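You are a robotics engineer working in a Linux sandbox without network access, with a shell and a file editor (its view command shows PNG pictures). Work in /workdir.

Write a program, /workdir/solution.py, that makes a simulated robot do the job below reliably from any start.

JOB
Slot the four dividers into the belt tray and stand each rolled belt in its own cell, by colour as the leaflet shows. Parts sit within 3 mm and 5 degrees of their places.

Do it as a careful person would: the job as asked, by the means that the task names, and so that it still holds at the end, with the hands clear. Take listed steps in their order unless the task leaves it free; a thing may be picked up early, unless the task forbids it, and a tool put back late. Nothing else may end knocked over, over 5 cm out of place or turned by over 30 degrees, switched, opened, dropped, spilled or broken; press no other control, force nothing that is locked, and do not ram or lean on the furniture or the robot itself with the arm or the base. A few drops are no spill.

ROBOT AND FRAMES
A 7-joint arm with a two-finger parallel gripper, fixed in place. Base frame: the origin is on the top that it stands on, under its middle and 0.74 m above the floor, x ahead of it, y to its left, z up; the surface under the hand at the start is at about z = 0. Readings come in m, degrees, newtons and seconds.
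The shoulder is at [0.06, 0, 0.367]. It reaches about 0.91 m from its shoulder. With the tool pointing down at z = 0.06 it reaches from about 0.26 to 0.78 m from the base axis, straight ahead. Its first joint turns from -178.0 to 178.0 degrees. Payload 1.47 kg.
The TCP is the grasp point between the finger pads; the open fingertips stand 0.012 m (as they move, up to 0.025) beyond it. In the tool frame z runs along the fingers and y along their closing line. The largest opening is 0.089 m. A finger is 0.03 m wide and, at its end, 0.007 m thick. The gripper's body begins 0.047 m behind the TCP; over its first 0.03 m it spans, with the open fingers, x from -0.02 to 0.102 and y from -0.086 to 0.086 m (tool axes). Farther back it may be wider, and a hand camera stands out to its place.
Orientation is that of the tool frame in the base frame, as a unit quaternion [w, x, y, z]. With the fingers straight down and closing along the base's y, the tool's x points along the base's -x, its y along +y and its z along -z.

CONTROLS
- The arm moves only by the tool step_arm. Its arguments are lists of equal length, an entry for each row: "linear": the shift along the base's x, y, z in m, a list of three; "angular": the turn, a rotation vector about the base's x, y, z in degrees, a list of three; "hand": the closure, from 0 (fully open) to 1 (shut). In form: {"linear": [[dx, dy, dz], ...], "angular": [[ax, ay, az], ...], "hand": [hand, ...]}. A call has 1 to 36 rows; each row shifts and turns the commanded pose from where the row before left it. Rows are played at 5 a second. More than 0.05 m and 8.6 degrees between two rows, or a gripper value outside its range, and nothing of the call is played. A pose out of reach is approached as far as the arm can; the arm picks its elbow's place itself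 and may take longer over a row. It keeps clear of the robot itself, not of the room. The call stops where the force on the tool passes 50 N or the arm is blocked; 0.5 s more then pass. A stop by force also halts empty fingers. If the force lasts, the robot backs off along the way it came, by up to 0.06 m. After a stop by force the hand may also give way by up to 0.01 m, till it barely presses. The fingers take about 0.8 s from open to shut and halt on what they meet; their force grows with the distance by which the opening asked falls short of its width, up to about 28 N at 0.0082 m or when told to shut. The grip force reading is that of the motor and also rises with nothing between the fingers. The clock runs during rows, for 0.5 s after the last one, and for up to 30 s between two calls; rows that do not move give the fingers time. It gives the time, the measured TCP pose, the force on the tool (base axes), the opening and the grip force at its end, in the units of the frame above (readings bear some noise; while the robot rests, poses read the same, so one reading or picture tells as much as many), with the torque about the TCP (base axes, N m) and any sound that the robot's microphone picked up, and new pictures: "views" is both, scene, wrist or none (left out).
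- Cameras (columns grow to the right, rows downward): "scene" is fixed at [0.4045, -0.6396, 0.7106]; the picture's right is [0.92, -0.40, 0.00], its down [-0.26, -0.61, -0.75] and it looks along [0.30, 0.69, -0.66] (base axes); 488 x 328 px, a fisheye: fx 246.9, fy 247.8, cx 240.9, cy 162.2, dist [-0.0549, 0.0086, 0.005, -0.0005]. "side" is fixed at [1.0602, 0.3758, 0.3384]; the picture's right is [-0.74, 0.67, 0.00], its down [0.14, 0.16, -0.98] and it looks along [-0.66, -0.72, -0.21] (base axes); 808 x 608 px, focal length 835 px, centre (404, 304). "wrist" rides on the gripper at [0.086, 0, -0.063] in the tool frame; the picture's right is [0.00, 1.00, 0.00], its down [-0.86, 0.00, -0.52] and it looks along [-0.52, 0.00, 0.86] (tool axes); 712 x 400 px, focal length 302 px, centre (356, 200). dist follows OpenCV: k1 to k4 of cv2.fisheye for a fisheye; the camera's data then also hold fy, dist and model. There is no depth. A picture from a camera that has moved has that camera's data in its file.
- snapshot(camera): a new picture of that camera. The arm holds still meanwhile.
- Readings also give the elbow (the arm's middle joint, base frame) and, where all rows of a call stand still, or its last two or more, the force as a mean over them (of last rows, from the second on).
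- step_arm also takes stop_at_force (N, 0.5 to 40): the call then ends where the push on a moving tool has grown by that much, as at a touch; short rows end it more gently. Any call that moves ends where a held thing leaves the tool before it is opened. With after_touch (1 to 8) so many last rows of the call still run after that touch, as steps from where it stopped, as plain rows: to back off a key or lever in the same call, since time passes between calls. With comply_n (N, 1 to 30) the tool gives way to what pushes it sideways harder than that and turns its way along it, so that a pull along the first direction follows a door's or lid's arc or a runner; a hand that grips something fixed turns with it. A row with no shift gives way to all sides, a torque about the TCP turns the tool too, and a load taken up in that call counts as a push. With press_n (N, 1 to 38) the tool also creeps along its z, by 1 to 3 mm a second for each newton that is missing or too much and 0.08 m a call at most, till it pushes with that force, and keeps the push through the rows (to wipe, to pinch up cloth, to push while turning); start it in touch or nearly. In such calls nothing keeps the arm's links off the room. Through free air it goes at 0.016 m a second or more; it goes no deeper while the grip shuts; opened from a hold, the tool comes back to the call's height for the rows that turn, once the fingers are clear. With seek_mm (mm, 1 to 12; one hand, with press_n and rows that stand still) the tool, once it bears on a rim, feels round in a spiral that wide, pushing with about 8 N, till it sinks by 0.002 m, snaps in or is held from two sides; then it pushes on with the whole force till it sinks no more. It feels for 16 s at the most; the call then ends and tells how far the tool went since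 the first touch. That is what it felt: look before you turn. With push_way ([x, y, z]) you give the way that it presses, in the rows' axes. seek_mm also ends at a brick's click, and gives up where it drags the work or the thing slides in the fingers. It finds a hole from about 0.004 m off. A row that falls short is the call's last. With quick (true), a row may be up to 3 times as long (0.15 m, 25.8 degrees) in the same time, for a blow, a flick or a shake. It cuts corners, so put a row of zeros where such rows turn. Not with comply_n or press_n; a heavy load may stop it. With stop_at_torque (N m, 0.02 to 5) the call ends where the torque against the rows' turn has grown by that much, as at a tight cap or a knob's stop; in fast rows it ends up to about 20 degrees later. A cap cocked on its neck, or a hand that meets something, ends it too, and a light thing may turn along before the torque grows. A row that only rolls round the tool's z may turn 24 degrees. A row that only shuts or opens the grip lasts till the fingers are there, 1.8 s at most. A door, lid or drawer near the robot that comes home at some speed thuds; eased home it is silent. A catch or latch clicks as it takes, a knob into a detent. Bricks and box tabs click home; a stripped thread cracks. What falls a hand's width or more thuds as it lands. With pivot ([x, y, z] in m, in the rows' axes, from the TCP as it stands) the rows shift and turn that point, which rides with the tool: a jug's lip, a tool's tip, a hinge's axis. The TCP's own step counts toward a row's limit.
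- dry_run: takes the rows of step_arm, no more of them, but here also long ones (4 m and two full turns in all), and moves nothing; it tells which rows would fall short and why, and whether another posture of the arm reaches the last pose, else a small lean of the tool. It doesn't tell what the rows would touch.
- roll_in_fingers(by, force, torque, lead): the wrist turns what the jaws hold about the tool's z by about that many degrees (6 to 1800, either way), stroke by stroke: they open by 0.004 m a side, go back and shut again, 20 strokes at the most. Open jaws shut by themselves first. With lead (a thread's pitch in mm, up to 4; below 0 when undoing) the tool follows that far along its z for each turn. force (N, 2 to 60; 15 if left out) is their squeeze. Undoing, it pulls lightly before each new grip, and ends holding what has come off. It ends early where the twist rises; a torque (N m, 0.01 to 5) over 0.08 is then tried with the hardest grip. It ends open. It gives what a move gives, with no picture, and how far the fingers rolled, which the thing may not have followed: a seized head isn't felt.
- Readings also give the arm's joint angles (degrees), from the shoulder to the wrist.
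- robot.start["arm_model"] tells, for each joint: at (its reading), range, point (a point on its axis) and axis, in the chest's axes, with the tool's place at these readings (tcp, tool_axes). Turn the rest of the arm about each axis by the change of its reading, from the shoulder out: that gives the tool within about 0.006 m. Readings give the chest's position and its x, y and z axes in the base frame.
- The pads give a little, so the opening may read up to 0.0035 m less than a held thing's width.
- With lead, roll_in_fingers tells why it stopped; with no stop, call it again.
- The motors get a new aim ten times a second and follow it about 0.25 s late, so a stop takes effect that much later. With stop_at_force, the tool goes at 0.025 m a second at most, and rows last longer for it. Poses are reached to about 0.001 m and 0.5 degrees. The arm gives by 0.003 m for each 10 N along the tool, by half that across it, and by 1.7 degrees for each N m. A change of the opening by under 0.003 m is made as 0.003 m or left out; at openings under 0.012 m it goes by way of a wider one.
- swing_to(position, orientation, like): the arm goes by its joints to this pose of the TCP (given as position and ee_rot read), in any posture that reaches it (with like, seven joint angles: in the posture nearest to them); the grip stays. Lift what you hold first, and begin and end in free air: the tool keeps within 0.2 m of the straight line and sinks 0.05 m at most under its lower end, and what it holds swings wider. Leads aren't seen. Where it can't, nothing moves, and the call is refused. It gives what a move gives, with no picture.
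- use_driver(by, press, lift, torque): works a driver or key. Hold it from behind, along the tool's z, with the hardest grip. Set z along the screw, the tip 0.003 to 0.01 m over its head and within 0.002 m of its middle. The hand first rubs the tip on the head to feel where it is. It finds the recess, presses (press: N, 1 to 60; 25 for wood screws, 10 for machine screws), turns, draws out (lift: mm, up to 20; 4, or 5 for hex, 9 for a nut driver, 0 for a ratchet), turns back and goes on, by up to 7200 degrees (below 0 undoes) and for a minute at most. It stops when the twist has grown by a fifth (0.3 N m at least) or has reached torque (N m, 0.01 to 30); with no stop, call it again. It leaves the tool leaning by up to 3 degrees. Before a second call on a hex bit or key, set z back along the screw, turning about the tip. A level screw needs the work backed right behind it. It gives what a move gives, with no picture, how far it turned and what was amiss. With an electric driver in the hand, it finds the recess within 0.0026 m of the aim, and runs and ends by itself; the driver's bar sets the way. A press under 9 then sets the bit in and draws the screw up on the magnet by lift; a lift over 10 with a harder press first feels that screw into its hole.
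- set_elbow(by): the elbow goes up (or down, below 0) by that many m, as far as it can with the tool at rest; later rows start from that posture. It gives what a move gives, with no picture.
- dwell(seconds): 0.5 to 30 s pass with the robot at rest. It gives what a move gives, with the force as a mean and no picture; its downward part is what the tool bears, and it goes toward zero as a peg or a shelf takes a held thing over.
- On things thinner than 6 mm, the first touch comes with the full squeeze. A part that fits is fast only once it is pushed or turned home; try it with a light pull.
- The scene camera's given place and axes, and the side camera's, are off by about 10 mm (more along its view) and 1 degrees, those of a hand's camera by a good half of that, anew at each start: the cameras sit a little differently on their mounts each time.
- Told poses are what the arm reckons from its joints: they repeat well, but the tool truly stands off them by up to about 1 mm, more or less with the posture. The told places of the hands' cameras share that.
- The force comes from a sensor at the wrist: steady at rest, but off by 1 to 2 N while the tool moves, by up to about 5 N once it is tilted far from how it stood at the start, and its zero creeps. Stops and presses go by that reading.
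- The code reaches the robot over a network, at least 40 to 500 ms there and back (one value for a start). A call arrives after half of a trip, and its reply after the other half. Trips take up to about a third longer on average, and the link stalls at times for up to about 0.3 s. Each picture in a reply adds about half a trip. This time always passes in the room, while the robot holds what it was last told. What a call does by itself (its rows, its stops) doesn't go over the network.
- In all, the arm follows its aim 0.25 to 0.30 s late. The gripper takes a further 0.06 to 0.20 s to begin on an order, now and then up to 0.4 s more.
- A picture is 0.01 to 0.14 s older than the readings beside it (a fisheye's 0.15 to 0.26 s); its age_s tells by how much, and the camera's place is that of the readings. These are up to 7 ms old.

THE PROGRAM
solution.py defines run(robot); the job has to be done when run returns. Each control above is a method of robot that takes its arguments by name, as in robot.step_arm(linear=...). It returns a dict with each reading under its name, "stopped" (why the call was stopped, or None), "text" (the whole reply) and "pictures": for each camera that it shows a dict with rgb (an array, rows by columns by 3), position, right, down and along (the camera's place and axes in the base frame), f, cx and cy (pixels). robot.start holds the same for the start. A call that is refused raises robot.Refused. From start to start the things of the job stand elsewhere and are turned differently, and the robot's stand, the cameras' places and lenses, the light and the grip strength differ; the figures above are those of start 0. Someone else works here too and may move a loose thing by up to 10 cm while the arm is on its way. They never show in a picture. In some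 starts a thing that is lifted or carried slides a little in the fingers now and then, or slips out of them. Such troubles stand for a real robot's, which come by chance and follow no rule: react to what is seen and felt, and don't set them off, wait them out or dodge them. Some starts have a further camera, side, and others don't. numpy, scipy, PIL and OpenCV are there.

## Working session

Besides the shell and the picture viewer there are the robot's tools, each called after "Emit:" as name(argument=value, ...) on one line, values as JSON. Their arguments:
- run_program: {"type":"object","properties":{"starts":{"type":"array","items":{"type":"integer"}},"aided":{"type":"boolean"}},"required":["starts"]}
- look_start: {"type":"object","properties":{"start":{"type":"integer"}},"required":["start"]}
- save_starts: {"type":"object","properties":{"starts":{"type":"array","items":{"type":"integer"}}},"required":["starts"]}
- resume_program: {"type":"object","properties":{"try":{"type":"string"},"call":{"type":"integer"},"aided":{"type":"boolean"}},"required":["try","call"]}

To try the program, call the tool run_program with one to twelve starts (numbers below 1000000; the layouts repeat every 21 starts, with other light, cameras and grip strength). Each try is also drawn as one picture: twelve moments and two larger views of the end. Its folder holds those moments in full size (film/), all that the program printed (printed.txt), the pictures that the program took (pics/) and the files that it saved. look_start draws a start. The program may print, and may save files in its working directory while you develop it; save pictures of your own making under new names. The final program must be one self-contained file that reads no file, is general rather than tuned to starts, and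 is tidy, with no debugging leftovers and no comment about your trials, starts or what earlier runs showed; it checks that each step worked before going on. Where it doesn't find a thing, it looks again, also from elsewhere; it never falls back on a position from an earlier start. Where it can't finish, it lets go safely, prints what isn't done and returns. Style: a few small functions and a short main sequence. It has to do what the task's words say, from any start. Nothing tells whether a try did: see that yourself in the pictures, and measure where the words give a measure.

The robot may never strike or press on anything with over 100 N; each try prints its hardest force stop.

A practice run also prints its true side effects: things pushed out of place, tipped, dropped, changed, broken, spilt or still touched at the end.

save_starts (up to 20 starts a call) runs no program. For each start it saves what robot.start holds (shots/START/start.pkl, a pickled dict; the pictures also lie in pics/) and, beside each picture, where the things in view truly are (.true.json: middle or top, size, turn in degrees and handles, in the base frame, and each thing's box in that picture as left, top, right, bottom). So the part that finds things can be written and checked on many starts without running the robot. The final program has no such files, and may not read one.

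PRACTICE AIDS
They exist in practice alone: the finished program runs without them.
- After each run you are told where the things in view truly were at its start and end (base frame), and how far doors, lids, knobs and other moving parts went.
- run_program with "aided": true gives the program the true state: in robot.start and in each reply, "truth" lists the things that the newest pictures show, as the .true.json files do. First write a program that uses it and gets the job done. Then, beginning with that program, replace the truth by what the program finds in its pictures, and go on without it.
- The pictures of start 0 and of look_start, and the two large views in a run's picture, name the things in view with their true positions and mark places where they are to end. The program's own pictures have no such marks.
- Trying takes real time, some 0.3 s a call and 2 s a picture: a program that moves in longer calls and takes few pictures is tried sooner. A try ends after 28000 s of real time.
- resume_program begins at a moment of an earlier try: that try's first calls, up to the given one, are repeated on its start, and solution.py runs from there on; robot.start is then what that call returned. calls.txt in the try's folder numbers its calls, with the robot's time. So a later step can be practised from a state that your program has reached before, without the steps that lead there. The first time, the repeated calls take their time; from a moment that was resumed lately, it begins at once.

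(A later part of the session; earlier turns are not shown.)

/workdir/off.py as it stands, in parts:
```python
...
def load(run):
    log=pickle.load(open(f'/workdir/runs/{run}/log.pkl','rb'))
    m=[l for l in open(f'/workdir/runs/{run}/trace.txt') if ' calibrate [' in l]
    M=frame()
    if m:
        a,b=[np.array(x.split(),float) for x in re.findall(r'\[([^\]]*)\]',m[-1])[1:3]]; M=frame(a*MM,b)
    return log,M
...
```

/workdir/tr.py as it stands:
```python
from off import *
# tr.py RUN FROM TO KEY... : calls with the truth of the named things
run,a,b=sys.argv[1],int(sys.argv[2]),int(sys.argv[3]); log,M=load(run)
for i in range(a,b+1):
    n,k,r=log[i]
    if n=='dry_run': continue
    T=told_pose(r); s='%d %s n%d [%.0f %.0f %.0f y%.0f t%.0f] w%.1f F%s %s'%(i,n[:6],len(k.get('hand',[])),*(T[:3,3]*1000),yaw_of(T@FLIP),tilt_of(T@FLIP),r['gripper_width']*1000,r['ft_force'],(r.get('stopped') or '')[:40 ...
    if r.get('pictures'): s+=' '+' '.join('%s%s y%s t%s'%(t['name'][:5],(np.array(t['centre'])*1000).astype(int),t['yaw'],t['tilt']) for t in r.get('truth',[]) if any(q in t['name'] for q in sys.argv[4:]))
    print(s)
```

```bash
cd /workdir && cat p3_arm.py
```

```text
# ---------------------------------------------------------------- the arm

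class Trouble(Exception):
    """A step didn't work out."""


def bearing(pose):
    return np.degrees(np.arctan2(pose[1, 3] - SHOULDER[1], pose[0, 3] - SHOULDER[0]))


def twist(hand):
    """How far the camera's side is turned from pointing away from the shoulder."""
    return wrap(yaw_of(hand @ FLIP) - bearing(hand))


def posture(hand):
    """About how far the arm stretches for this pose with its elbow up, how its wrist bends, and its last joint."""
    axis = hand[:3, 2]
    line_of_tool = hand[:3, 3] - WRIST_BEHIND * axis - SHOULDER
    outward = forearm = unit(line_of_tool * (1, 1, 0))
    for _ in range(4):
        aside = unit(np.cross(np.cross(axis, forearm + 0.3 * outward), axis))
        wrist = line_of_tool - WRIST_ASIDE * aside
        stretch, outward = np.linalg.norm(wrist), unit(wrist * (1, 1, 0))
        at_wrist = np.arccos(np.clip((FOREARM ** 2 + stretch ** 2 - UPPER_ARM ** 2) / (2 * FOREARM * stretch), -1, 1))
        dip = at_wrist + np.radians(FOREARM_CRANK) - np.arcsin(wrist[2] / stretch)
        forearm = np.cos(dip) * outward - np.sin(dip) * Z
    return stretch, *np.degrees([np.arctan2(forearm @ aside, forearm @ axis),
                                 np.arctan2(-aside @ hand[:3, 1], aside @ hand[:3, 0])])


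def in_reach(hand, least_bend=-10):
    """A wrist that is nearly straight may flip over while the hand turns."""
    stretch, bend, last_joint = posture(hand)
    return 0.15 < stretch < 0.643 and bend > least_bend and max(abs(last_joint), abs(twist(hand))) < 160


def route(start, end, step=0.04):
    """Hand poses along a straight line, turning the way that keeps the last joint in its range."""
    yaw = yaw_of(start @ FLIP)
    turn = twist(end) - twist(start) + wrap(bearing(end) - bearing(start))
    lean, end_lean = turn_of(start @ FLIP @ flat(yaw=-yaw)), turn_of(end @ FLIP @ flat(yaw=-yaw - turn))
    shift = end[:3, 3] - start[:3, 3]
    count = int(max(np.linalg.norm(shift) / step, (abs(turn) + np.linalg.norm(end_lean - lean)) / 8)) + 1
    return [frame(start[:3, 3] + t * shift, lean + t * (end_lean - lean)) @ flat(yaw=yaw + t * turn) @ FLIP
            for t in np.arange(1, count + 1) / count]


class Arm:
    """The robot with its commanded pose (aim), its measured pose (tool) and its latest reply."""

    def __init__(self, robot):
        self.robot, self.closure, self.mount = robot, 0.0, frame()
        self.note(robot.start)

    def note(self, reply, aim=None):
        self.reply, self.tool, self.width = reply, told_pose(reply), reply["gripper_width"]
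        self.aim = self.tool if aim is None else aim

    def rows(self, poses):
        """The rows that lead through the poses, and where they end."""
        aim, linear, angular = self.aim, [], []
        for pose in poses:
            linear.append((pose[:3, 3] - aim[:3, 3]).round(4).tolist())
            angular.append(turn_of(pose @ inv(aim)).round(2).tolist())
            aim = frame(aim[:3, 3] + linear[-1], angular[-1]) @ frame(turn=turn_of(aim))
        return dict(linear=linear, angular=angular, hand=[self.closure] * len(poses)), aim

    def can_follow(self, poses):
        rows, _ = self.rows(poses[::-(len(poses) // 36 + 1)][::-1])
        return "fall short" not in self.robot.dry_run(**rows)["text"]

    def play(self, poses, **options):
        """Go through the poses; False if the arm stopped on the way."""
        for first in range(0, len(poses), 36):
            rows, aim = self.rows(poses[first:first + 36])
            reply = self.robot.step_arm(**rows, views="none", **options)
            if reply["stopped"] or "out of reach" in reply["text"]:
                self.note(reply)
                return False
            self.note(reply, aim)
        return True

    def move(self, goal, step=0.04, **options):
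        return self.play(route(self.aim, goal, step), **options)

    def swing(self, goal):
        """Go high over the table to the goal, with the elbow up."""
        *vector, w = Rotation.from_matrix(goal[:3, :3]).as_quat()
        try:
            self.note(self.robot.swing_to(position=goal[:3, 3].tolist(), orientation=[w, *vector],
                                          like=[bearing(goal), -10, 0, 125, 0, 40, -twist(goal)]))
        except self.robot.Refused:
            self.move(goal)

    def rise_to(self, height, step=0.04):
        if self.aim[2, 3] < height - 0.005:
            self.move(raised(self.aim, height - self.aim[2, 3]), step)

    def unwind(self, way):
        """Take up a fresh posture, high over the table and looking that way."""
        self.rise_to(0.3)
        self.swing(hand_pose(apply(flat(*SHOULDER[:2], 0.40, way), 0.45 * X), way, 25))

    def grip(self, width):
        last, self.closure = self.closure, round(max(0.0, 1 - width / WIDEST), 4)
        if self.closure != last:
            self.play([self.aim])

    def look(self):
        rows, aim = self.rows([self.aim])
        self.note(self.robot.step_arm(**rows, views="wrist"), aim)
        return View(self.reply, self.mount)

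    def raise_elbow(self):
        """Bring the elbow back over the line from the shoulder to the hand."""
        for _ in range(3):
            if abs(flat(yaw=bearing(self.tool))[:3, 1] @ (self.reply["elbow"] - SHOULDER)) > 0.06:
                self.note(self.robot.set_elbow(by=0.3), self.aim)

    def settle(self, goal):
        """Come down onto the goal, again if need be, until the measured pose is exact sideways."""
        aim = goal
        for _ in range(4):
            self.play(route(self.aim, raised(aim, 0.003), 0.02) + [raised(aim, 0.0015), aim])
            miss = (goal - self.tool)[:2, 3]
            if np.linalg.norm(miss) < 0.25 * MM:
                return
            aim = flat(*0.6 * miss) @ aim
```

```bash
cd /workdir && python tr.py 021_start399 50 58 long 2>&1 | cut -c1-300; python - <<'E'
import sys; sys.argv=['x']
from off import *
log,M=load('021_start399')
for i in (53,54,55): 
    n,k,r=log[i]; print(i,n,{a:(b if a not in('linear','angular','hand') else b[:14] if a=='linear' else '') for a,b in k.items()}); print(r['text'][:500])
for t in log[50][2].get('truth',[]): print(t)
E
```

```text
50 step_a n16 [417 -299 176 y65 t0] w22.1 F[-0.1, 0.3, 0.3] 
51 step_a n1 [417 -299 176 y65 t0] w22.1 F[-0.4, 0.1, 0.3]  long [ 401 -336   25] y-180.0 t0
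52 step_a n1 [417 -299 176 y65 t0] w0.0 F[-0.1, 0.4, 0.3] 
54 step_a n34 [560 -339 104 y-180 t0] w0.0 F[-0.5, 0.2, 0.5] 
55 step_a n11 [561 -339 62 y-180 t0] w0.0 F[-0.9, 0.1, 1.2] stopped in row 11: the force on the tool
56 step_a n2 [560 -339 111 y180 t0] w0.0 F[-0.3, 0.4, -0.2] 
57 step_a n1 [560 -340 112 y180 t0] w22.1 F[0.0, 0.5, 0.3] 
58 step_a n2 [559 -339 179 y180 t0] w22.1 F[-0.2, 0.4, -0.4] 
53 dry_run {'linear': [[0.0, 0.0, 0.0032], [0.0046, -0.0013, 0.0], [0.0046, -0.0013, 0.0], [0.0046, -0.0013, 0.0], [0.0046, -0.0013, 0.0], [0.0046, -0.0014, 0.0], [0.0047, -0.0013, 0.0], [0.0046, -0.0013, 0.0], [0.0046, -0.0013, 0.0], [0.0046, -0.0013, 0.0], [0.0046, -0.0013, 0.0], [0.0046, -0.0013, 0.0], [0.0046, -0.0013, 0.0], [0.0046, -0.0013, 0.0]], 'angular': '', 'hand': ''}
every row is in reach
54 step_arm {'linear': [[0.0, 0.0, 0.0032], [0.0046, -0.0013, 0.0], [0.0046, -0.0013, 0.0], [0.0046, -0.0013, 0.0], [0.0046, -0.0013, 0.0], [0.0046, -0.0014, 0.0], [0.0047, -0.0013, 0.0], [0.0046, -0.0013, 0.0], [0.0046, -0.0013, 0.0], [0.0046, -0.0013, 0.0], [0.0046, -0.0013, 0.0], [0.0046, -0.0013, 0.0], [0.0046, -0.0013, 0.0], [0.0046, -0.0013, 0.0]], 'angular': '', 'hand': '', 'views': 'none'}
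time_s: 209.3
position: [0.5604, -0.3388, 0.1041]
ee_rot: [0.0, -0.001, 1.0, 0.002]
ft_force: [-0.5, 0.2, 0.5]
ft_torque: [-0.01, -0.06, -0.01]
gripper_width: 0.0
grasp_force: 22.7
joint angles: [-7.1, 48.9, -33.5, 92.4, 33.6, 49.2, 125.8]
elbow: [0.3041, -0.06, 0.5269]
joints allow a turn about the tool's z of: [60.0, -350.0]
chest position: [-0.0, 0.0, 0.3672]
chest axes: [[1.0, 0.0, 0.0], [0.0, 1.0, 0.0], [0.0, 0.0, 1.0]]
55 step_arm {'linear': [[0.0, -0.0, -0.0045], [0.0, -0.0, -0.0046], [0.0, -0.0, -0.0045], [0.0, -0.0, -0.0046], [0.0, -0.0, -0.0045], [0.0, -0.0, -0.0046], [0.0, -0.0, -0.0045], [0.0, -0.0, -0.0046], [0.0, -0.0, -0.0045], [0.0, -0.0, -0.0046], [0.0, -0.0, -0.0045]], 'angular': '', 'hand': '', 'views': 'none', 'stop_at_force': 6}
time_s: 212.2
position: [0.5607, -0.3387, 0.0618]
ee_rot: [0.0, -0.001, 1.0, 0.003]
ft_force: [-0.9, 0.1, 1.2]
ft_torque: [0.07, -0.06, 0.0]
gripper_width: 0.0
grasp_force: 22.8
joint angles: [-8.8, 53.7, -31.0, 91.1, 35.9, 45.7, 124.7]
elbow: [0.315, -0.0669, 0.504]
joints allow a turn about the tool's z of: [60.0, -350.0]
chest position: [-0.0, 0.0, 0.3672]
chest axes: [[1.0, 0.0, 0.0], [0.0, 1.0, 0.0], [0.0, 0.0, 1.0]]
stopped in row 11: the force on the tool changed by as much as was asked; 
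{'name': 'long divider', 'centre': [0.401, -0.336, 0.025], 'size': [0.277, 0.006, 0.028], 'yaw': -180.0, 'tilt': 0, 'foot_top_z': [0.011, 0.039]}
{'name': 'short divider', 'centre': [0.61, -0.345, 0.025], 'size': [0.139, 0.006, 0.028], 'yaw': -90.0, 'tilt': 0, 'foot_top_z': [0.011, 0.039]}
{'name': 'short divider', 'centre': [0.66, -0.345, 0.025], 'size': [0.139, 0.006, 0.028], 'yaw': -90.0, 'tilt': 0, 'foot_top_z': [0.011, 0.039]}
{'name': 'short divider', 'centre': [0.71, -0.345, 0.025], 'size': [0.139, 0.006, 0.028], 'yaw': -90.0, 'tilt': 0, 'foot_top_z': [0.011, 0.039]}
{'name': 'purple belt roll', 'centre': [0.215, -0.288, 0.029], 'size': [0.051, 0.047, 0.035], 'yaw': 120.0, 'tilt': 0, 'foot_top_z': [0.011, 0.046]}
{'name': 'brown belt roll', 'centre': [0.715, -0.181, 0.029], 'size': [0.051, 0.047, 0.035], 'yaw': 24.0, 'tilt': 0, 'foot_top_z': [0.011, 0.046]}
{'name': 'red belt roll', 'centre': [0.238, -0.387, 0.029], 'size': [0.051, 0.047, 0.035], 'yaw': -169.0, 'tilt': 0, 'foot_top_z': [0.011, 0.046]}
{'name': 'yellow belt roll', 'centre': [0.181, -0.198, 0.029], 'size': [0.051, 0.047, 0.035], 'yaw': 97.0, 'tilt': 0, 'foot_top_z': [0.011, 0.046]}
{'name': 'blue belt roll', 'centre': [0.611, -0.168, 0.029], 'size': [0.051, 0.047, 0.035], 'yaw': -173.0, 'tilt': 0, 'foot_top_z': [0.011, 0.046]}
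{'name': 'green belt roll', 'centre': [0.105, -0.299, 0.029], 'size': [0.051, 0.047, 0.035], 'yaw': 130.0, 'tilt': 0, 'foot_top_z': [0.011, 0.046]}
{'name': 'white belt roll', 'centre': [0.135, -0.398, 0.029], 'size': [0.051, 0.047, 0.035], 'yaw': -110.0, 'tilt': 0, 'foot_top_z': [0.011, 0.046]}
{'name': 'belt tray', 'centre': [0.42, -0.255, 0.028], 'size': [0.288, 0.15, 0.034], 'yaw': 180.0, 'tilt': 0, 'foot_top_z': [0.011, 0.045]}
{'name': 'belt board', 'centre': [0.42, -0.29, 0.01], 'size': [0.68, 0.29, 0.02], 'yaw': 180.0, 'tilt': 0, 'foot_top_z': [0.0, 0.02]}
{'name': 'leaflet', 'centre': [0.42, -0.535, 0.133], 'size': [0.42, 0.193, 0.265], 'yaw': 180.0, 'tilt': 0, 'foot_top_z': [0.0, 0.265]}
```

```bash
cd /workdir && cat p1_geom.py && cat p2_vision.py
```

```text
"""Slot the dividers into the belt tray and stand the belt rolls in it as the leaflet shows.

Poses are 4x4 matrices in the base frame; lengths are in metres and angles in degrees.
The tray's and the board's frames lie on the table, x along them and y toward the leaflet.
A divider's or roll's frame lies in the middle of its top face.
"""
from collections import namedtuple
from contextlib import suppress
from copy import copy
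from functools import cache
from itertools import chain, islice, product

import cv2
import numpy as np
from scipy.optimize import least_squares, linear_sum_assignment
from scipy.spatial.transform import Rotation

MM = 0.001
X, Y, Z = np.eye(3)

# The kit.
BOARD_HALF, BOARD_TOP = np.array([0.340, 0.145]), 0.011
TRAY_HALF, TRAY_WALL, TRAY_FLOOR, TRAY_TOP = np.array([0.144, 0.075]), 0.009, 0.017, 0.045
PITCH, GROOVE, NOTCH_MOUTH = 0.069, 0.0068, 0.0046
LONG, SHORT, THICK, TALL, FOOT_TOP = 0.277, 0.139, 0.006, 0.028, 0.020
ROLL_RADIUS, ROLL_TALL, HOLE_AT = 0.0235, 0.035, np.array([-0.0006, 0.0009, 0])
BUCKLE_RADIUS, BUCKLE_AT = 0.0277, -26
CELLS = PITCH * np.array([(x, 0.5) for x in (-1.5, -0.5, 0.5, 1.5)] + [(x, -0.5) for x in (1.5, 0.5, -0.5, -1.5)])
LEAFLET_LEAN, LEAFLET_TOP, PRINT_SCALE = 30, 0.265, 0.479
HUES = {"purple": (0.26, -0.53), "brown": (0.34, 0.14), "red": (0.65, 0.0), "yellow": (0.19, 0.51),
        "white": (-0.01, 0.0), "green": (-0.41, 0.27), "blue": (-0.17, -0.44), "buff": (0.06, 0.15)}

# The robot.
SHOULDER = np.array([0.06, 0.0, 0.367])
UPPER_ARM, FOREARM, FOREARM_CRANK = 0.2977, 0.3513, 12.75
WRIST_BEHIND, WRIST_ASIDE, WIDEST = 0.247, 0.076, 0.0888


# ---------------------------------------------------------------- geometry

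def frame(shift=(0, 0, 0), turn=(0, 0, 0)):
    pose = np.eye(4)
    pose[:3, :3] = Rotation.from_rotvec(turn, degrees=True).as_matrix()
    pose[:3, 3] = shift
    return pose


def flat(x=0, y=0, z=0, yaw=0):
    return frame((x, y, z), (0, 0, yaw))


def inv(pose):
    return np.linalg.inv(pose)


def apply(pose, points):
    return np.asarray(points) @ pose[:3, :3].T + pose[:3, 3]


def turn_of(pose):
    return Rotation.from_matrix(pose[:3, :3]).as_rotvec(degrees=True)


def yaw_of(pose):
    return np.degrees(np.arctan2(pose[1, 0] - pose[0, 1], pose[0, 0] + pose[1, 1]))


def yaw_along(pose):
    """Where the pose's x axis points, seen from above."""
    return np.degrees(np.arctan2(pose[1, 0], pose[0, 0]))


def tilt_of(pose):
    return np.degrees(np.arccos(np.clip(pose[2, 2], -1, 1)))


def heading(yaw):
    return np.array([np.cos(np.radians(yaw)), np.sin(np.radians(yaw)), 0])


def unit(vector):
    return vector / np.linalg.norm(vector)


def wrap(angle):
    return (angle + 180) % 360 - 180


def gap(a, b):
    """Distance and angle between two poses."""
    return np.linalg.norm(a[:3, 3] - b[:3, 3]), np.linalg.norm(turn_of(inv(a) @ b))


def close(a, b, within):
    return np.less(gap(a, b), within).all()


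def raised(pose, by):
    return flat(z=by) @ pose


def on_table(pose):
    return flat(*pose[:2, 3], 0, yaw_of(pose))


def facing_like(pose, yaw):
    """The pose, or the pose turned by half a turn, whichever is nearer to that yaw."""
    return pose @ flat(yaw=180 * (abs(wrap(yaw_of(pose) - yaw)) > 90))


def filled(low, high, step=np.inf):
    """A grid of points through the box with these corners; without a step, its eight corners."""
    return np.array(list(product(*(np.linspace(a, b, 2 + int(abs(b - a) / step)) for a, b in zip(low, high)))))


# A top face, a rectangle grown by a radius, with all that lies under it.
Block = namedtuple("Block", "pose half radius")
FLIP = frame(turn=(180, 0, 0))
CAMERA = frame((0.086, 0, -0.064), (0, -31.1, 0)) @ flat(yaw=90)
ROBOT_STAND = [Block(flat(0, 0.038, 0.10), (0.135, 0.173), 0.003), Block(flat(z=0.35), (0.06, 0), 0.088)]


def hand_pose(point, yaw, tilt=0):
    """Fingers down with the camera's side toward yaw; tilt raises the camera's side."""
    return flat(*point, yaw) @ frame(turn=(0, -tilt, 0)) @ FLIP


def camera_on(point, yaw, distance, tilt=0):
    """The hand pose that has the point in the middle of the wrist picture."""
    return hand_pose(point, yaw, tilt) @ frame(-apply(CAMERA, distance * Z))


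def fingertip(width):
    """How far the fingertips stand beyond the TCP at this opening."""
    return np.interp(width, (0.018, 0.035, 0.047, 0.058, 0.071, WIDEST),
                     (0.025, 0.0244, 0.0231, 0.0213, 0.0183, 0.012))


def finger_boxes(width):
    """The pads, the fingers behind them and their knuckles, as pairs of corners in the tool frame."""
    tip, inner = fingertip(width), width / 2
    return [((-half, side * inner, tip - back), (half, side * (inner + thick), tip - front))
            for side in (-1, 1)
            for half, thick, front, back in ((0.015, 0.007, 0, 0.018), (0.015, 0.013, 0.018, 0.036),
                                             (0.017, 0.027, 0.036, 0.060))]


@cache
def hand_points(width):
    """Points all through the fingers and the gripper's body, in the tool frame."""
    span = max(0.058, width / 2 + 0.044)
    body = [((-0.03, -span, -0.08), (0.11, span, -0.042)), ((-0.05, -0.06, -0.25), (0.11, 0.06, -0.08))]
    return np.vstack([filled(*box, 0.0075) for box in finger_boxes(width)] + [filled(*box, 0.025) for box in body])


def distances(blocks, points):
    """The room between each point and the nearest block."""
    def to(block):
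        local = apply(inv(block.pose), points)
        beside = np.linalg.norm(np.maximum(abs(local[:, :2]) - block.half, 0), axis=1) - block.radius
        return np.maximum(beside, local[:, 2])
    return np.min([to(block) for block in blocks], 0)
# ---------------------------------------------------------------- pictures

class View:
    """A wrist picture; mount is the camera's true pose in its told one."""

    def __init__(self, reply, mount):
        picture = reply["pictures"]["wrist"]
        self.rgb = np.asarray(picture["rgb"], np.float32)
        self.focal, self.centre = picture["f"], np.array([picture["cx"], picture["cy"]]) - 0.5
        axes = Rotation.from_matrix(np.column_stack([picture[name] for name in ("right", "down", "along")]))
        self.tool = frame(reply["position"], axes.as_rotvec(degrees=True)) @ inv(frame(turn=turn_of(CAMERA)))
        self.told, self.width = self.tool @ CAMERA, reply["gripper_width"]
        self.remount(mount)

    def remount(self, mount):
        self.pose, self.free = self.told @ mount, np.ones(self.rgb.shape[:2], np.uint8)
        self.free = self.without(apply(self.tool, filled(*box)) for box in finger_boxes(self.width)).free

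    def from_hand(self):
        """The same view in the tool's frame."""
        view = copy(self)
        view.pose = inv(self.tool) @ self.pose
        return view

    def without(self, bodies):
        """The same view without what lies behind these convex bodies, each given by points."""
        view = copy(self)
        view.free = self.free.copy()
        for points in bodies:
            if apply(inv(self.pose), points)[:, 2].min() > 0.005:
                hull = cv2.convexHull(self.pixels(points).round().astype(np.int32))
                cv2.fillConvexPoly(view.free, hull, 0)
                cv2.polylines(view.free, [hull], True, 0, 7)
        return view

    def pixels(self, points):
        seen = apply(inv(self.pose), points)
        return self.focal * seen[..., :2] / np.maximum(seen[..., 2:], 1e-3) + self.centre

    def colours(self, pixels):
        """Colours at a 2-D array of pixels, and which of these are in view."""
        pixels = pixels.astype(np.float32)
        return (cv2.remap(self.rgb, pixels, None, cv2.INTER_LINEAR, borderMode=cv2.BORDER_REPLICATE),
                cv2.remap(self.free, pixels, None, cv2.INTER_NEAREST) > 0)

    def plan(self, plane, half, step):
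        """The picture laid onto the plane's x and y: colours, which are in view, and their places."""
        xs, ys = (np.arange(-round(h / step), round(h / step) + 1) * step for h in half)
        places = np.stack(np.broadcast_arrays(xs[None], ys[:, None], 0.0), -1).astype(np.float32)
        return *self.colours(self.pixels(apply(plane, places))), places


def told_pose(reply):
    w, *vector = reply["ee_rot"]
    return frame(reply["position"], Rotation.from_quat([*vector, w]).as_rotvec(degrees=True))


# ---------------------------------------------------------------- fitting known shapes to edges

# Points on a shape's edges, the edges' directions, the ways off the shape across them,
# and the colour direction in which the shape stands out there (zero if unknown).
Edges = namedtuple("Edges", "at along off tint")
Fit = namedtuple("Fit", "pose quality")
BROWN, WOOD, DARK, ANY = np.array([(1, -0.6, -0.6), (1, 0.3, -0.9), (-1, -1, -1), (0, 0, 0)], float)


def line(start, end, off, tint, step):
    start, end = np.asarray(start, float), np.asarray(end, float)
    count = max(2, round(np.linalg.norm(end - start) / step))
    at = start + (np.arange(count)[:, None] + 0.5) / count * (end - start)
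    return Edges(at, *(np.tile(v, (count, 1)) for v in (end - start, off, tint)))


def uprights(edges):
    """Lines down a part's side, each given by a point on it and the way off it."""
    return [line(at - Z * (at[2] + 0.003), at - Z * (at[2] + 0.026), off, ANY, 0.0023) for at, off in edges]


def joined(parts):
    return Edges(*(np.concatenate(field) for field in zip(*parts)))


def rectangle_sides(half):
    """Outward normal, direction, distance from the middle and half length of each side."""
    return [(sign * normal, along, half[i], half[1 - i])
            for i, (normal, along) in enumerate(((X, Y), (Y, X))) for sign in (-1, 1)]


def board_edges(eye):
    return joined(line(n * (d - 0.005) - t * h + Z * BOARD_TOP, n * (d - 0.005) + t * h + Z * BOARD_TOP,
                       n, DARK, 0.01) for n, t, d, h in rectangle_sides(BOARD_HALF))


def tray_edges(eye):
    parts = []
    for n, t, d, h in rectangle_sides(TRAY_HALF):
        if eye @ n < d:
            parts.append(line(n * d - t * h + Z * TRAY_TOP, n * d + t * h + Z * TRAY_TOP, n, BROWN, 0.006))
        inside = eye @ n < d - TRAY_WALL
        face = n * (d - TRAY_WALL)
        rim = face + Z * (TRAY_FLOOR + 0.5 * MM if inside else TRAY_TOP)
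        for middle in np.arange(PITCH / 2 - h + 0.006, h, PITCH):
            ends = [t * (middle + side * (PITCH - GROOVE) / 2) for side in (-1, 1)]
            parts.append(line(rim + ends[0] + t * 0.004, rim + ends[1] - t * 0.004, -n, BROWN, 0.006))
            for side, end in zip((-1, 1), ends):
                if abs(end @ t) < h - 0.02:
                    top = face + end + Z * TRAY_TOP
                    parts.append(line(top + n * 0.5 * MM, top + n * 3.5 * MM, side * t, ANY, MM))
                    if inside and side * (eye - top) @ t < 0:
                        parts.append(line(top - Z * 0.002, top - Z * 0.024, side * t, ANY, 0.004))
    return joined(parts)


def divider_edges(length):
    notches = (-PITCH, 0, PITCH) if length == LONG else ()
    stops = [-length / 2] + [n + side * NOTCH_MOUTH for n in notches for side in (-1, 1)] + [length / 2]

    def edges(eye):
        parts, across = [], []
        for side in (-1, 1):
            face = Y * side * THICK / 2
            parts += [line(face + X * a, face + X * b, side * Y, WOOD, 0.003)
                      for a, b in zip(stops[::2], stops[1::2])]
            if side * eye[1] > 0.03:
                parts.append(line(face + (-length / 2, 0, MM - TALL), face + (length / 2, 0, MM - TALL),
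                                  -Z, WOOD, 0.008))
            across.append((side * length / 2, 0, side * X, WOOD))
            if side * eye[0] > length / 2 + 0.01:
                across.append((side * length / 2, MM - TALL, -Z, WOOD))
                parts += uprights((X * side * length / 2 + off * THICK / 2, off) for off in (-Y, Y))
        for notch, side in product(notches, (-1, 1)):
            chamfer_hidden = side * (eye[0] - notch) > eye[2] / 2
            half, z = (NOTCH_MOUTH, 0) if chamfer_hidden else (GROOVE / 2, -0.0023)
            across.append((notch + side * half, z, -side * X, -DARK))
        return joined(parts + [line((x, -0.002, z), (x, 0.002, z), off, tint, 0.5 * MM) for x, z, off, tint in across])
    return edges


def divider_outline(length):
    """A divider's outline from any side; the long one is notched from above, a short one from below."""
    notches, rim = ((-PITCH, 0, PITCH), 0) if length == LONG else ((0,), -TALL)
    cuts = [(notch + side * GROOVE / 2, z) for notch in notches
            for side, z in ((-1, rim), (-1, -TALL / 2), (1, -TALL / 2), (1, rim))]
    corners = [x * X + z * Z for x, z in [(-length / 2, -TALL - rim), (-length / 2, rim), *cuts,
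                                          (length / 2, rim), (length / 2, -TALL - rim)]]
    sides = [(a, b, unit(np.cross(b - a, Y)) * (1 if length == LONG else -1))
             for a, b in zip(corners, corners[1:] + corners[:1])]

    def edges(eye):
        parts = []
        for (a, b, off), face in product(sides, (-Y, Y)):
            seen = [way for way in (off, face) if (eye - a - face * THICK / 2) @ way > 0]
            if seen:
                parts.append(line(a + face * THICK / 2, b + face * THICK / 2, off + face,
                                  WOOD if len(seen) == 1 else ANY, np.linalg.norm(b - a) ** 0.5 / 70))
        return joined(parts)
    return edges


def arc(angles, radii, z, outward, tint=ANY):
    ray = np.column_stack([np.cos(np.radians(angles)), np.sin(np.radians(angles)), 0 * angles])
    return Edges(ray * np.reshape(radii, (-1, 1)) + Z * z, np.cross(Z, ray), outward * ray,
                 np.tile(tint, (len(ray), 1)))


def spiral(angles):
    """Radius of the roll's outer turn, from the belt's end round to it again."""
    return 0.0219 + 0.0036 * (angles % 360) / 360


def roll_flanks(eye):
    """The two outlines of the roll's side, the near part of its foot, and the buckle's uprights."""
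    facing = np.degrees(np.arctan2(eye[1], eye[0]))
    half = np.degrees(np.arccos(min(1, ROLL_RADIUS / np.hypot(*eye[:2]))))
    if half < 45:
        return []
    angles = facing + np.linspace(-half, half, 15)
    foot = arc(angles, np.where(abs(wrap(angles - BUCKLE_AT)) < 30, BUCKLE_RADIUS, spiral(angles)), MM - ROLL_TALL, 1)
    angles = BUCKLE_AT + np.array([-29.8, -24.7, 24.7, 29.8])
    buckle = arc(angles[abs(wrap(angles - facing)) < half - 15], BUCKLE_RADIUS, 0, 1)
    return [foot] + uprights(zip(foot.at[::14], foot.off[::14])) + uprights(zip(buckle.at, buckle.along))


def roll_top_edges(eye):
    outer, inner, buckle = np.arange(6, 360, 5.0), np.arange(-135, 205, 10.0), np.arange(-53, 3, 5.0)
    ends = [(0, 0.0226, 0.0245, 1, ANY), (214, 0.0059, 0.0078, -1, -DARK),
            (-56.3, 0.0258, 0.0274, -1, ANY), (4.8, 0.0258, 0.0274, 1, ANY)]
    return joined([arc(outer, spiral(outer), 0, 1), arc(inner, 0.0063 + 0.0037 * inner / 360, 0, -1, -DARK),
                   arc(buckle, BUCKLE_RADIUS, 0.3 * MM, 1)]
                  + [line(heading(angle) * start, heading(angle) * end, heading(angle + 90 * side), tint, 0.2 * MM)
                     for angle, start, end, side, tint in ends])


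def roll_edges(eye):
    return joined([roll_top_edges(eye)] + roll_flanks(eye))


def roll_outline(eye):
    """A roll seen from any side; its bottom is the mirror image of its top."""
    def mirrored(edges):
        return Edges(edges.at * (1, 1, -1) - ROLL_TALL * Z, edges.along * (1, 1, -1), edges.off * (1, 1, -1), edges.tint)

    mirrored_eye = eye * (1, 1, -1) - ROLL_TALL * Z
    if max(eye[2], mirrored_eye[2]) < 0.04:
        return joined(roll_flanks(eye) + [mirrored(roll_flanks(mirrored_eye)[0])])
    return roll_edges(eye) if eye[2] > 0 else mirrored(roll_edges(mirrored_eye))


def match_edges(view, shape, pose, reach):
    """For the shape's points in view: the points, the picture's edges near them, their normals and strengths."""
    edges = shape(apply(inv(pose), view.pose[:3, 3]))
    at = view.pixels(apply(pose, edges.at))
    along, off = (view.pixels(apply(pose, edges.at + 1e-4 * way)) - at for way in (edges.along, edges.off))
    along /= np.linalg.norm(along, axis=1, keepdims=True) + 1e-12
    normal = along[:, ::-1] * (1, -1)
    normal *= np.sign((normal * off).sum(1, keepdims=True))
    steps = np.arange(-reach - 1.5, reach + 1.6, 0.5)
    strips = [view.colours(at[:, None] + steps[:, None] * normal[:, None] + k * along[:, None]) for k in (-1, 0, 1)]
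    profile, shown = np.mean([colours for colours, _ in strips], 0), strips[1][1].all(1)
    drop = profile[:, :-4] + profile[:, 1:-3] - profile[:, 3:-1] - profile[:, 4:]
    strength = np.linalg.norm(drop, axis=2) / (profile.mean((1, 2))[:, None] + 40)
    strength *= np.where((drop * edges.tint[:, None]).sum(2) < 0, 0.15, 1)
    before, peak, after = strength[:, :-2], strength[:, 1:-1], strength[:, 2:]
    steps = steps[3:-3]
    merit = np.sqrt(peak) * (peak >= before) * (peak >= after) * np.exp(-0.7 * (steps / reach) ** 2)
    best = np.arange(len(at)), merit.argmax(1)
    shift = steps[best[1]] + 0.25 * np.clip((after - before)[best] / ((2 * peak - before - after)[best] + 1e-9), -1, 1)
    weight = (merit[best] > 0) * np.minimum(peak[best] / 0.3, 1)
    return edges.at[shown], (at + shift[:, None] * normal)[shown], normal[shown], weight[shown]


def fit(views, shape, pose, spread, reaches, mount_spread=None):
    """Move the shape onto the edges seen in the views.

    spread is how far the pose may be off along (mm) and about (degrees) its own axes, and reaches are the
    search widths in pixels. With mount_spread the views' common camera mount is fitted, too.
    """
    scale = np.concatenate([spread, mount_spread or [0] * 6]) * np.tile([MM] * 3 + [1] * 3, 2)
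    mount, free = inv(views[0].told) @ views[0].pose, np.flatnonzero(scale)

    def moved(amounts):
        change = np.zeros(12)
        change[free] = amounts * scale[free]
        if mount_spread:
            for view in views:
                view.pose = view.told @ mount @ frame(change[6:9], change[9:])
        return pose @ frame(change[:3], change[3:6])

    def misses(amounts):
        placed = moved(amounts)
        return np.concatenate([((view.pixels(apply(placed, at)) - found) * normal).sum(1)
                               for view, (at, found, normal, _) in zip(views, matches)])

    amounts, prior = np.zeros(len(free)), np.eye(len(free))
    for reach in reaches:
        matches = [match_edges(view, shape, moved(amounts), reach) for view in views]
        strength = np.concatenate([match[3] for match in matches])
        if len(strength) < 20:
            return Fit(pose, 0.0)
        miss = misses(amounts)
        slopes = np.column_stack([(misses(amounts + 0.01 * way) - miss) / 0.01 for way in prior])
        step = np.zeros(len(free))
        for softness in (0.6, 0.4, 0.3, 0.25):
            weight = 0.5 * strength / (1 + ((miss + slopes @ step) / (softness * reach)) ** 2) ** 2
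            step = -np.linalg.solve(slopes.T * weight @ slopes + prior, slopes.T * weight @ miss + amounts)
        amounts += step
    agreement = np.exp(-(misses(amounts) / (0.5 * reaches[-1])) ** 2)
    return Fit(moved(amounts), float(np.mean(strength * agreement)))


def best_of(fits):
    return max(fits, key=lambda found: found.quality, default=Fit(None, 0.0))


def fit_mount(views, tray):
    """Fit the tray in each view alone, then the camera's mount on which all views agree; gives the tray."""
    corners = filled((*-TRAY_HALF, TRAY_FLOOR), (*TRAY_HALF, TRAY_TOP))

    def poses(p):
        return frame(p[:3] * (0.004, 0.004, 0.008), p[3:6] * 0.5), tray @ flat(p[6] * 0.02, p[7] * 0.02, 0, p[8])

    def misses(p):
        mount, placed = poses(p)
        return np.r_[p, np.ravel([apply(view.told @ mount @ pose, corners) - apply(placed, corners)
                                  for view, pose in zip(views, seen)]) / 0.002]

    placed = tray
    for span, step in (((0.024, 0.024, 0.018), 0.0121), ((0.007, 0.007, 0.007), 0.0071)):
        shifts = filled(np.negative(span), span, step)
        seen = [inv(view.pose) @ best_of(fit([view], tray_edges, placed @ frame(shift), (8, 8, 8, 1, 1, 2), (12, 8, 5, 3, 2))
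                                         for shift in shifts).pose for view in views]
        mount, placed = poses(least_squares(misses, np.zeros(9), loss="soft_l1").x)
        for view in views:
            view.remount(mount)
    return fit(views, tray_edges, placed, (3, 3, 0, 0, 0, 1), (9, 5, 3, 2, 2), (3, 3, 3, 0.6, 0.6, 0.6))


# ---------------------------------------------------------------- searching pictures

MAT, TABLE, PAPER = (70, 73, 76), (175, 168, 145), (200, 200, 195)
WALNUT, FELT, BEECH = (105, 68, 52), (180, 168, 135), (215, 185, 135)


def tones(rgb):
    """Lightness, redness and yellowness, on which exposure and colour cast act as mere offsets."""
    mix = np.array([(0.3, 0.4, 0.3), (2.5, -2.5, 0), (0, 1.5, -1.5)], np.float32)
    return np.log(np.asarray(rgb, np.float32) + 12) @ mix.T


def peaks(score, least, count):
    rows, columns = np.nonzero((score >= cv2.dilate(score, np.ones((9, 9)))) & (score > least))
    order = np.argsort(-score[rows, columns])[:count]
    return list(zip(rows[order], columns[order]))


def search(view, planes, half, step, bands, count=1):
    """The best places, on any of the planes, for nested rectangles given as (half size, colour or None)."""
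    size = np.round(np.array(bands[0][0]) / step).astype(int)
    xs, ys = np.meshgrid(*(abs(np.arange(-n, n + 1)) * step for n in size))
    pattern, used = np.zeros(xs.shape + (3,), np.float32), np.zeros(xs.shape, np.float32)
    for (half_x, half_y), colour in bands:
        inside = (xs <= half_x + step / 4) & (ys <= half_y + step / 4)
        pattern[inside], used[inside] = tones(colour or MAT), colour is not None
    pattern = (pattern - pattern[used > 0].mean(0)) * used[..., None]
    pattern /= np.sqrt((pattern ** 2).sum() * used.sum())
    found = []
    for plane in planes:
        rgb, shown, places = view.plan(plane, half, step)
        if shown.any():
            image = tones(rgb)
            image = (image - np.float32(cv2.mean(image, shown.view(np.uint8))[:3])) * shown[..., None]
            match = sum(cv2.filter2D(image[..., i], -1, pattern[..., i]) for i in range(3))
            mean, square = (cv2.filter2D(v, -1, used / used.sum()) for v in (image, (image ** 2).sum(2)))
            score = match / np.sqrt(np.maximum(square - (mean ** 2).sum(2), 0) + 0.02)
            found += [Fit(plane @ frame(places[at]), score[at]) for at in peaks(score, 0.3, count)]
    distinct = []
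    for candidate in sorted(found, key=lambda f: -f.quality):
        if all(gap(candidate.pose, other.pose)[0] > 0.015 for other in distinct):
            distinct.append(candidate)
    return distinct[:count]


def level_planes(view, z, turn):
    """Level planes, turned in steps through half a turn, about the spot that the camera looks at."""
    eye, axis = view.pose[:3, 3], view.pose[:3, 2]
    spot = eye + axis * (z - eye[2]) / axis[2]
    return [flat(*spot, yaw) for yaw in np.arange(0, 180, turn)]


def search_tray(view):
    bands = [(TRAY_HALF + 0.024, MAT), (TRAY_HALF + 0.006, None), (TRAY_HALF, WALNUT),
             (TRAY_HALF - 0.011, None), (TRAY_HALF - 0.022, FELT)]
    return best_of(fit([view], tray_edges, on_table(found.pose), (8, 8, 6, 0, 0, 3), (8, 5, 3, 2))
                   for found in search(view, level_planes(view, TRAY_TOP, 5), (0.6, 0.6), 0.005, bands, 3))


def search_board(view):
    bands = [(BOARD_HALF + 0.02, TABLE), (BOARD_HALF - 0.005, MAT), (BOARD_HALF - 0.025, None)]
    return best_of(fit([view], board_edges, on_table(found.pose), (8, 8, 0, 0, 0, 3), (10, 6, 3, 2))
                   for found in search(view, level_planes(view, BOARD_TOP, 4), (0.6, 0.6), 0.005, bands, 2))


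def search_dividers(view, length, width, count):
    half = np.array([length, width]) / 2
    bands = [(half + (0.010, 0.006), (90, 80, 65)), (half, BEECH)]
    planes = level_planes(view, BOARD_TOP + TALL, 0.4 / length)
    return search(view, planes, [min(0.44, 1.4 * view.pose[2, 3])] * 2, max(0.002, width / 3), bands, count)


def search_holes(view, plane, half):
    """Everything on the plane that looks like a dark hole in an even ring of a roll's size."""
    step = 0.00125
    rgb, shown, places = view.plan(plane, (half, half), step)
    image = np.log(rgb + 25)
    radii = np.hypot(*np.meshgrid(*[np.arange(-16, 17, dtype=np.float32) * step] * 2))
    hole, ring = (inside / inside.sum() for inside in (radii < 0.0065, abs(radii - 0.014) < 0.0035))
    around = cv2.filter2D(image, -1, ring)
    unevenness = (cv2.filter2D(image ** 2, -1, ring) - around ** 2).mean(2)
    score = shown * (around - cv2.filter2D(image, -1, hole)).mean(2) / np.sqrt(unevenness + 0.1 ** 2)
    return [Fit(plane @ frame(places[at]), score[at]) for at in peaks(score, 3.2, 12)]


def ring_colour(view, pose, radii=(0.011, 0.0145, 0.018)):
    angles = np.arange(0, 360, 12.0)
    colours, shown = view.colours(view.pixels(apply(pose, [arc(angles, r, 0, 1).at for r in radii])))
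    return np.median(colours[shown] if shown.any() else colours.reshape(-1, 3), 0)


def hue_misfits(colours, white):
    """How unlike each of the HUES these colours are."""
    shares = colours / white
    hues = -np.diff(shares) / (shares.max(-1, keepdims=True) + 1e-6)
    return np.linalg.norm(hues[..., None, :] - list(HUES.values()), axis=-1)


def coloured(rgb, colour, white):
    """Which of these pixels are most like that one of the HUES, and light enough to tell."""
    alike = hue_misfits(rgb, white).argmin(-1) == list(HUES).index(colour)
    return alike & ((rgb / white).max(-1) > (0.7 if colour == "white" else 0.12))


def search_colour(view, colour, white):
    """Patches of this colour that are about as large as a roll."""
    plane = level_planes(view, BOARD_TOP + ROLL_TALL, 180)[0]
    rgb, shown, places = view.plan(plane, (0.4, 0.4), 0.003)
    layers = np.float32(np.dstack([(shown & coloured(rgb, colour, white)) * rgb.max(-1) ** 2, shown])) + 1e-3
    small, large = (cv2.GaussianBlur(layers, (0, 0), sigma) for sigma in (4, 12))
    score = (small[..., 0] - small[..., 1] * large[..., 0] / large[..., 1]) / max(small[..., 0].max(), 30 ** 2)
    return [Fit(plane @ frame(places[at]), score[at]) for at in peaks(score, 0.12, 12)]


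def fit_roll(view, hole, shape, stances, spread):
    """The roll whose hole lies on the sight line to that pose; stances are heights of its top with leans."""
    eye, sight = view.pose[:3, 3], hole[:3, 3] - view.pose[:3, 3]
    reaches = np.array([4, 3, 2, 2]) * max(1, 0.19 / np.linalg.norm(sight))
    rough = [fit([view], shape, frame(eye + sight * (top - eye[2]) / sight[2], lean) @ flat(yaw=yaw) @ frame(-HOLE_AT),
                 spread, reaches[:2]) for top, lean in stances for yaw in range(0, 360, 10)]
    rough.sort(key=lambda found: -found.quality)
    return best_of(fit([view], shape, found.pose, spread, reaches) for found in rough[:8])


def leaflet_plane(board, back):
    """The leaflet's face, with its foot so far behind the board."""
    return board @ frame((0, BOARD_HALF[1] + back, 0), (90 - LEAFLET_LEAN) * X)


def search_panel(view, board):
    """The leaflet's picture of the finished tray from above."""
    half = TRAY_HALF * PRINT_SCALE
    bands = [(half + 0.005, PAPER), (half + MM, None), (half, WALNUT), (half - 0.0035, None)]
    planes = [leaflet_plane(board, back) @ flat(y=0.1, yaw=yaw)
              for back in (-0.004, 0.004, 0.012) for yaw in range(-4, 5)]
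    return best_of(search(view, planes, (0.32, 0.14), MM, bands))


def read_panel(view, panel):
    """The paper's white, and the colour in each cell (buff in the empty one)."""
    rgb, shown, _ = view.plan(panel @ flat(y=-0.042), (0.06, 0.003), MM)
    white = np.median(rgb[shown], 0)
    printed = panel @ np.diag([PRINT_SCALE] * 3 + [1])
    misfits = np.array([hue_misfits(ring_colour(view, printed @ flat(*cell)), white) for cell in CELLS])
    cells, colours = linear_sum_assignment(misfits)
    return white, [list(HUES)[i] for i in colours] if misfits[cells, colours].max() < 0.2 else None
```

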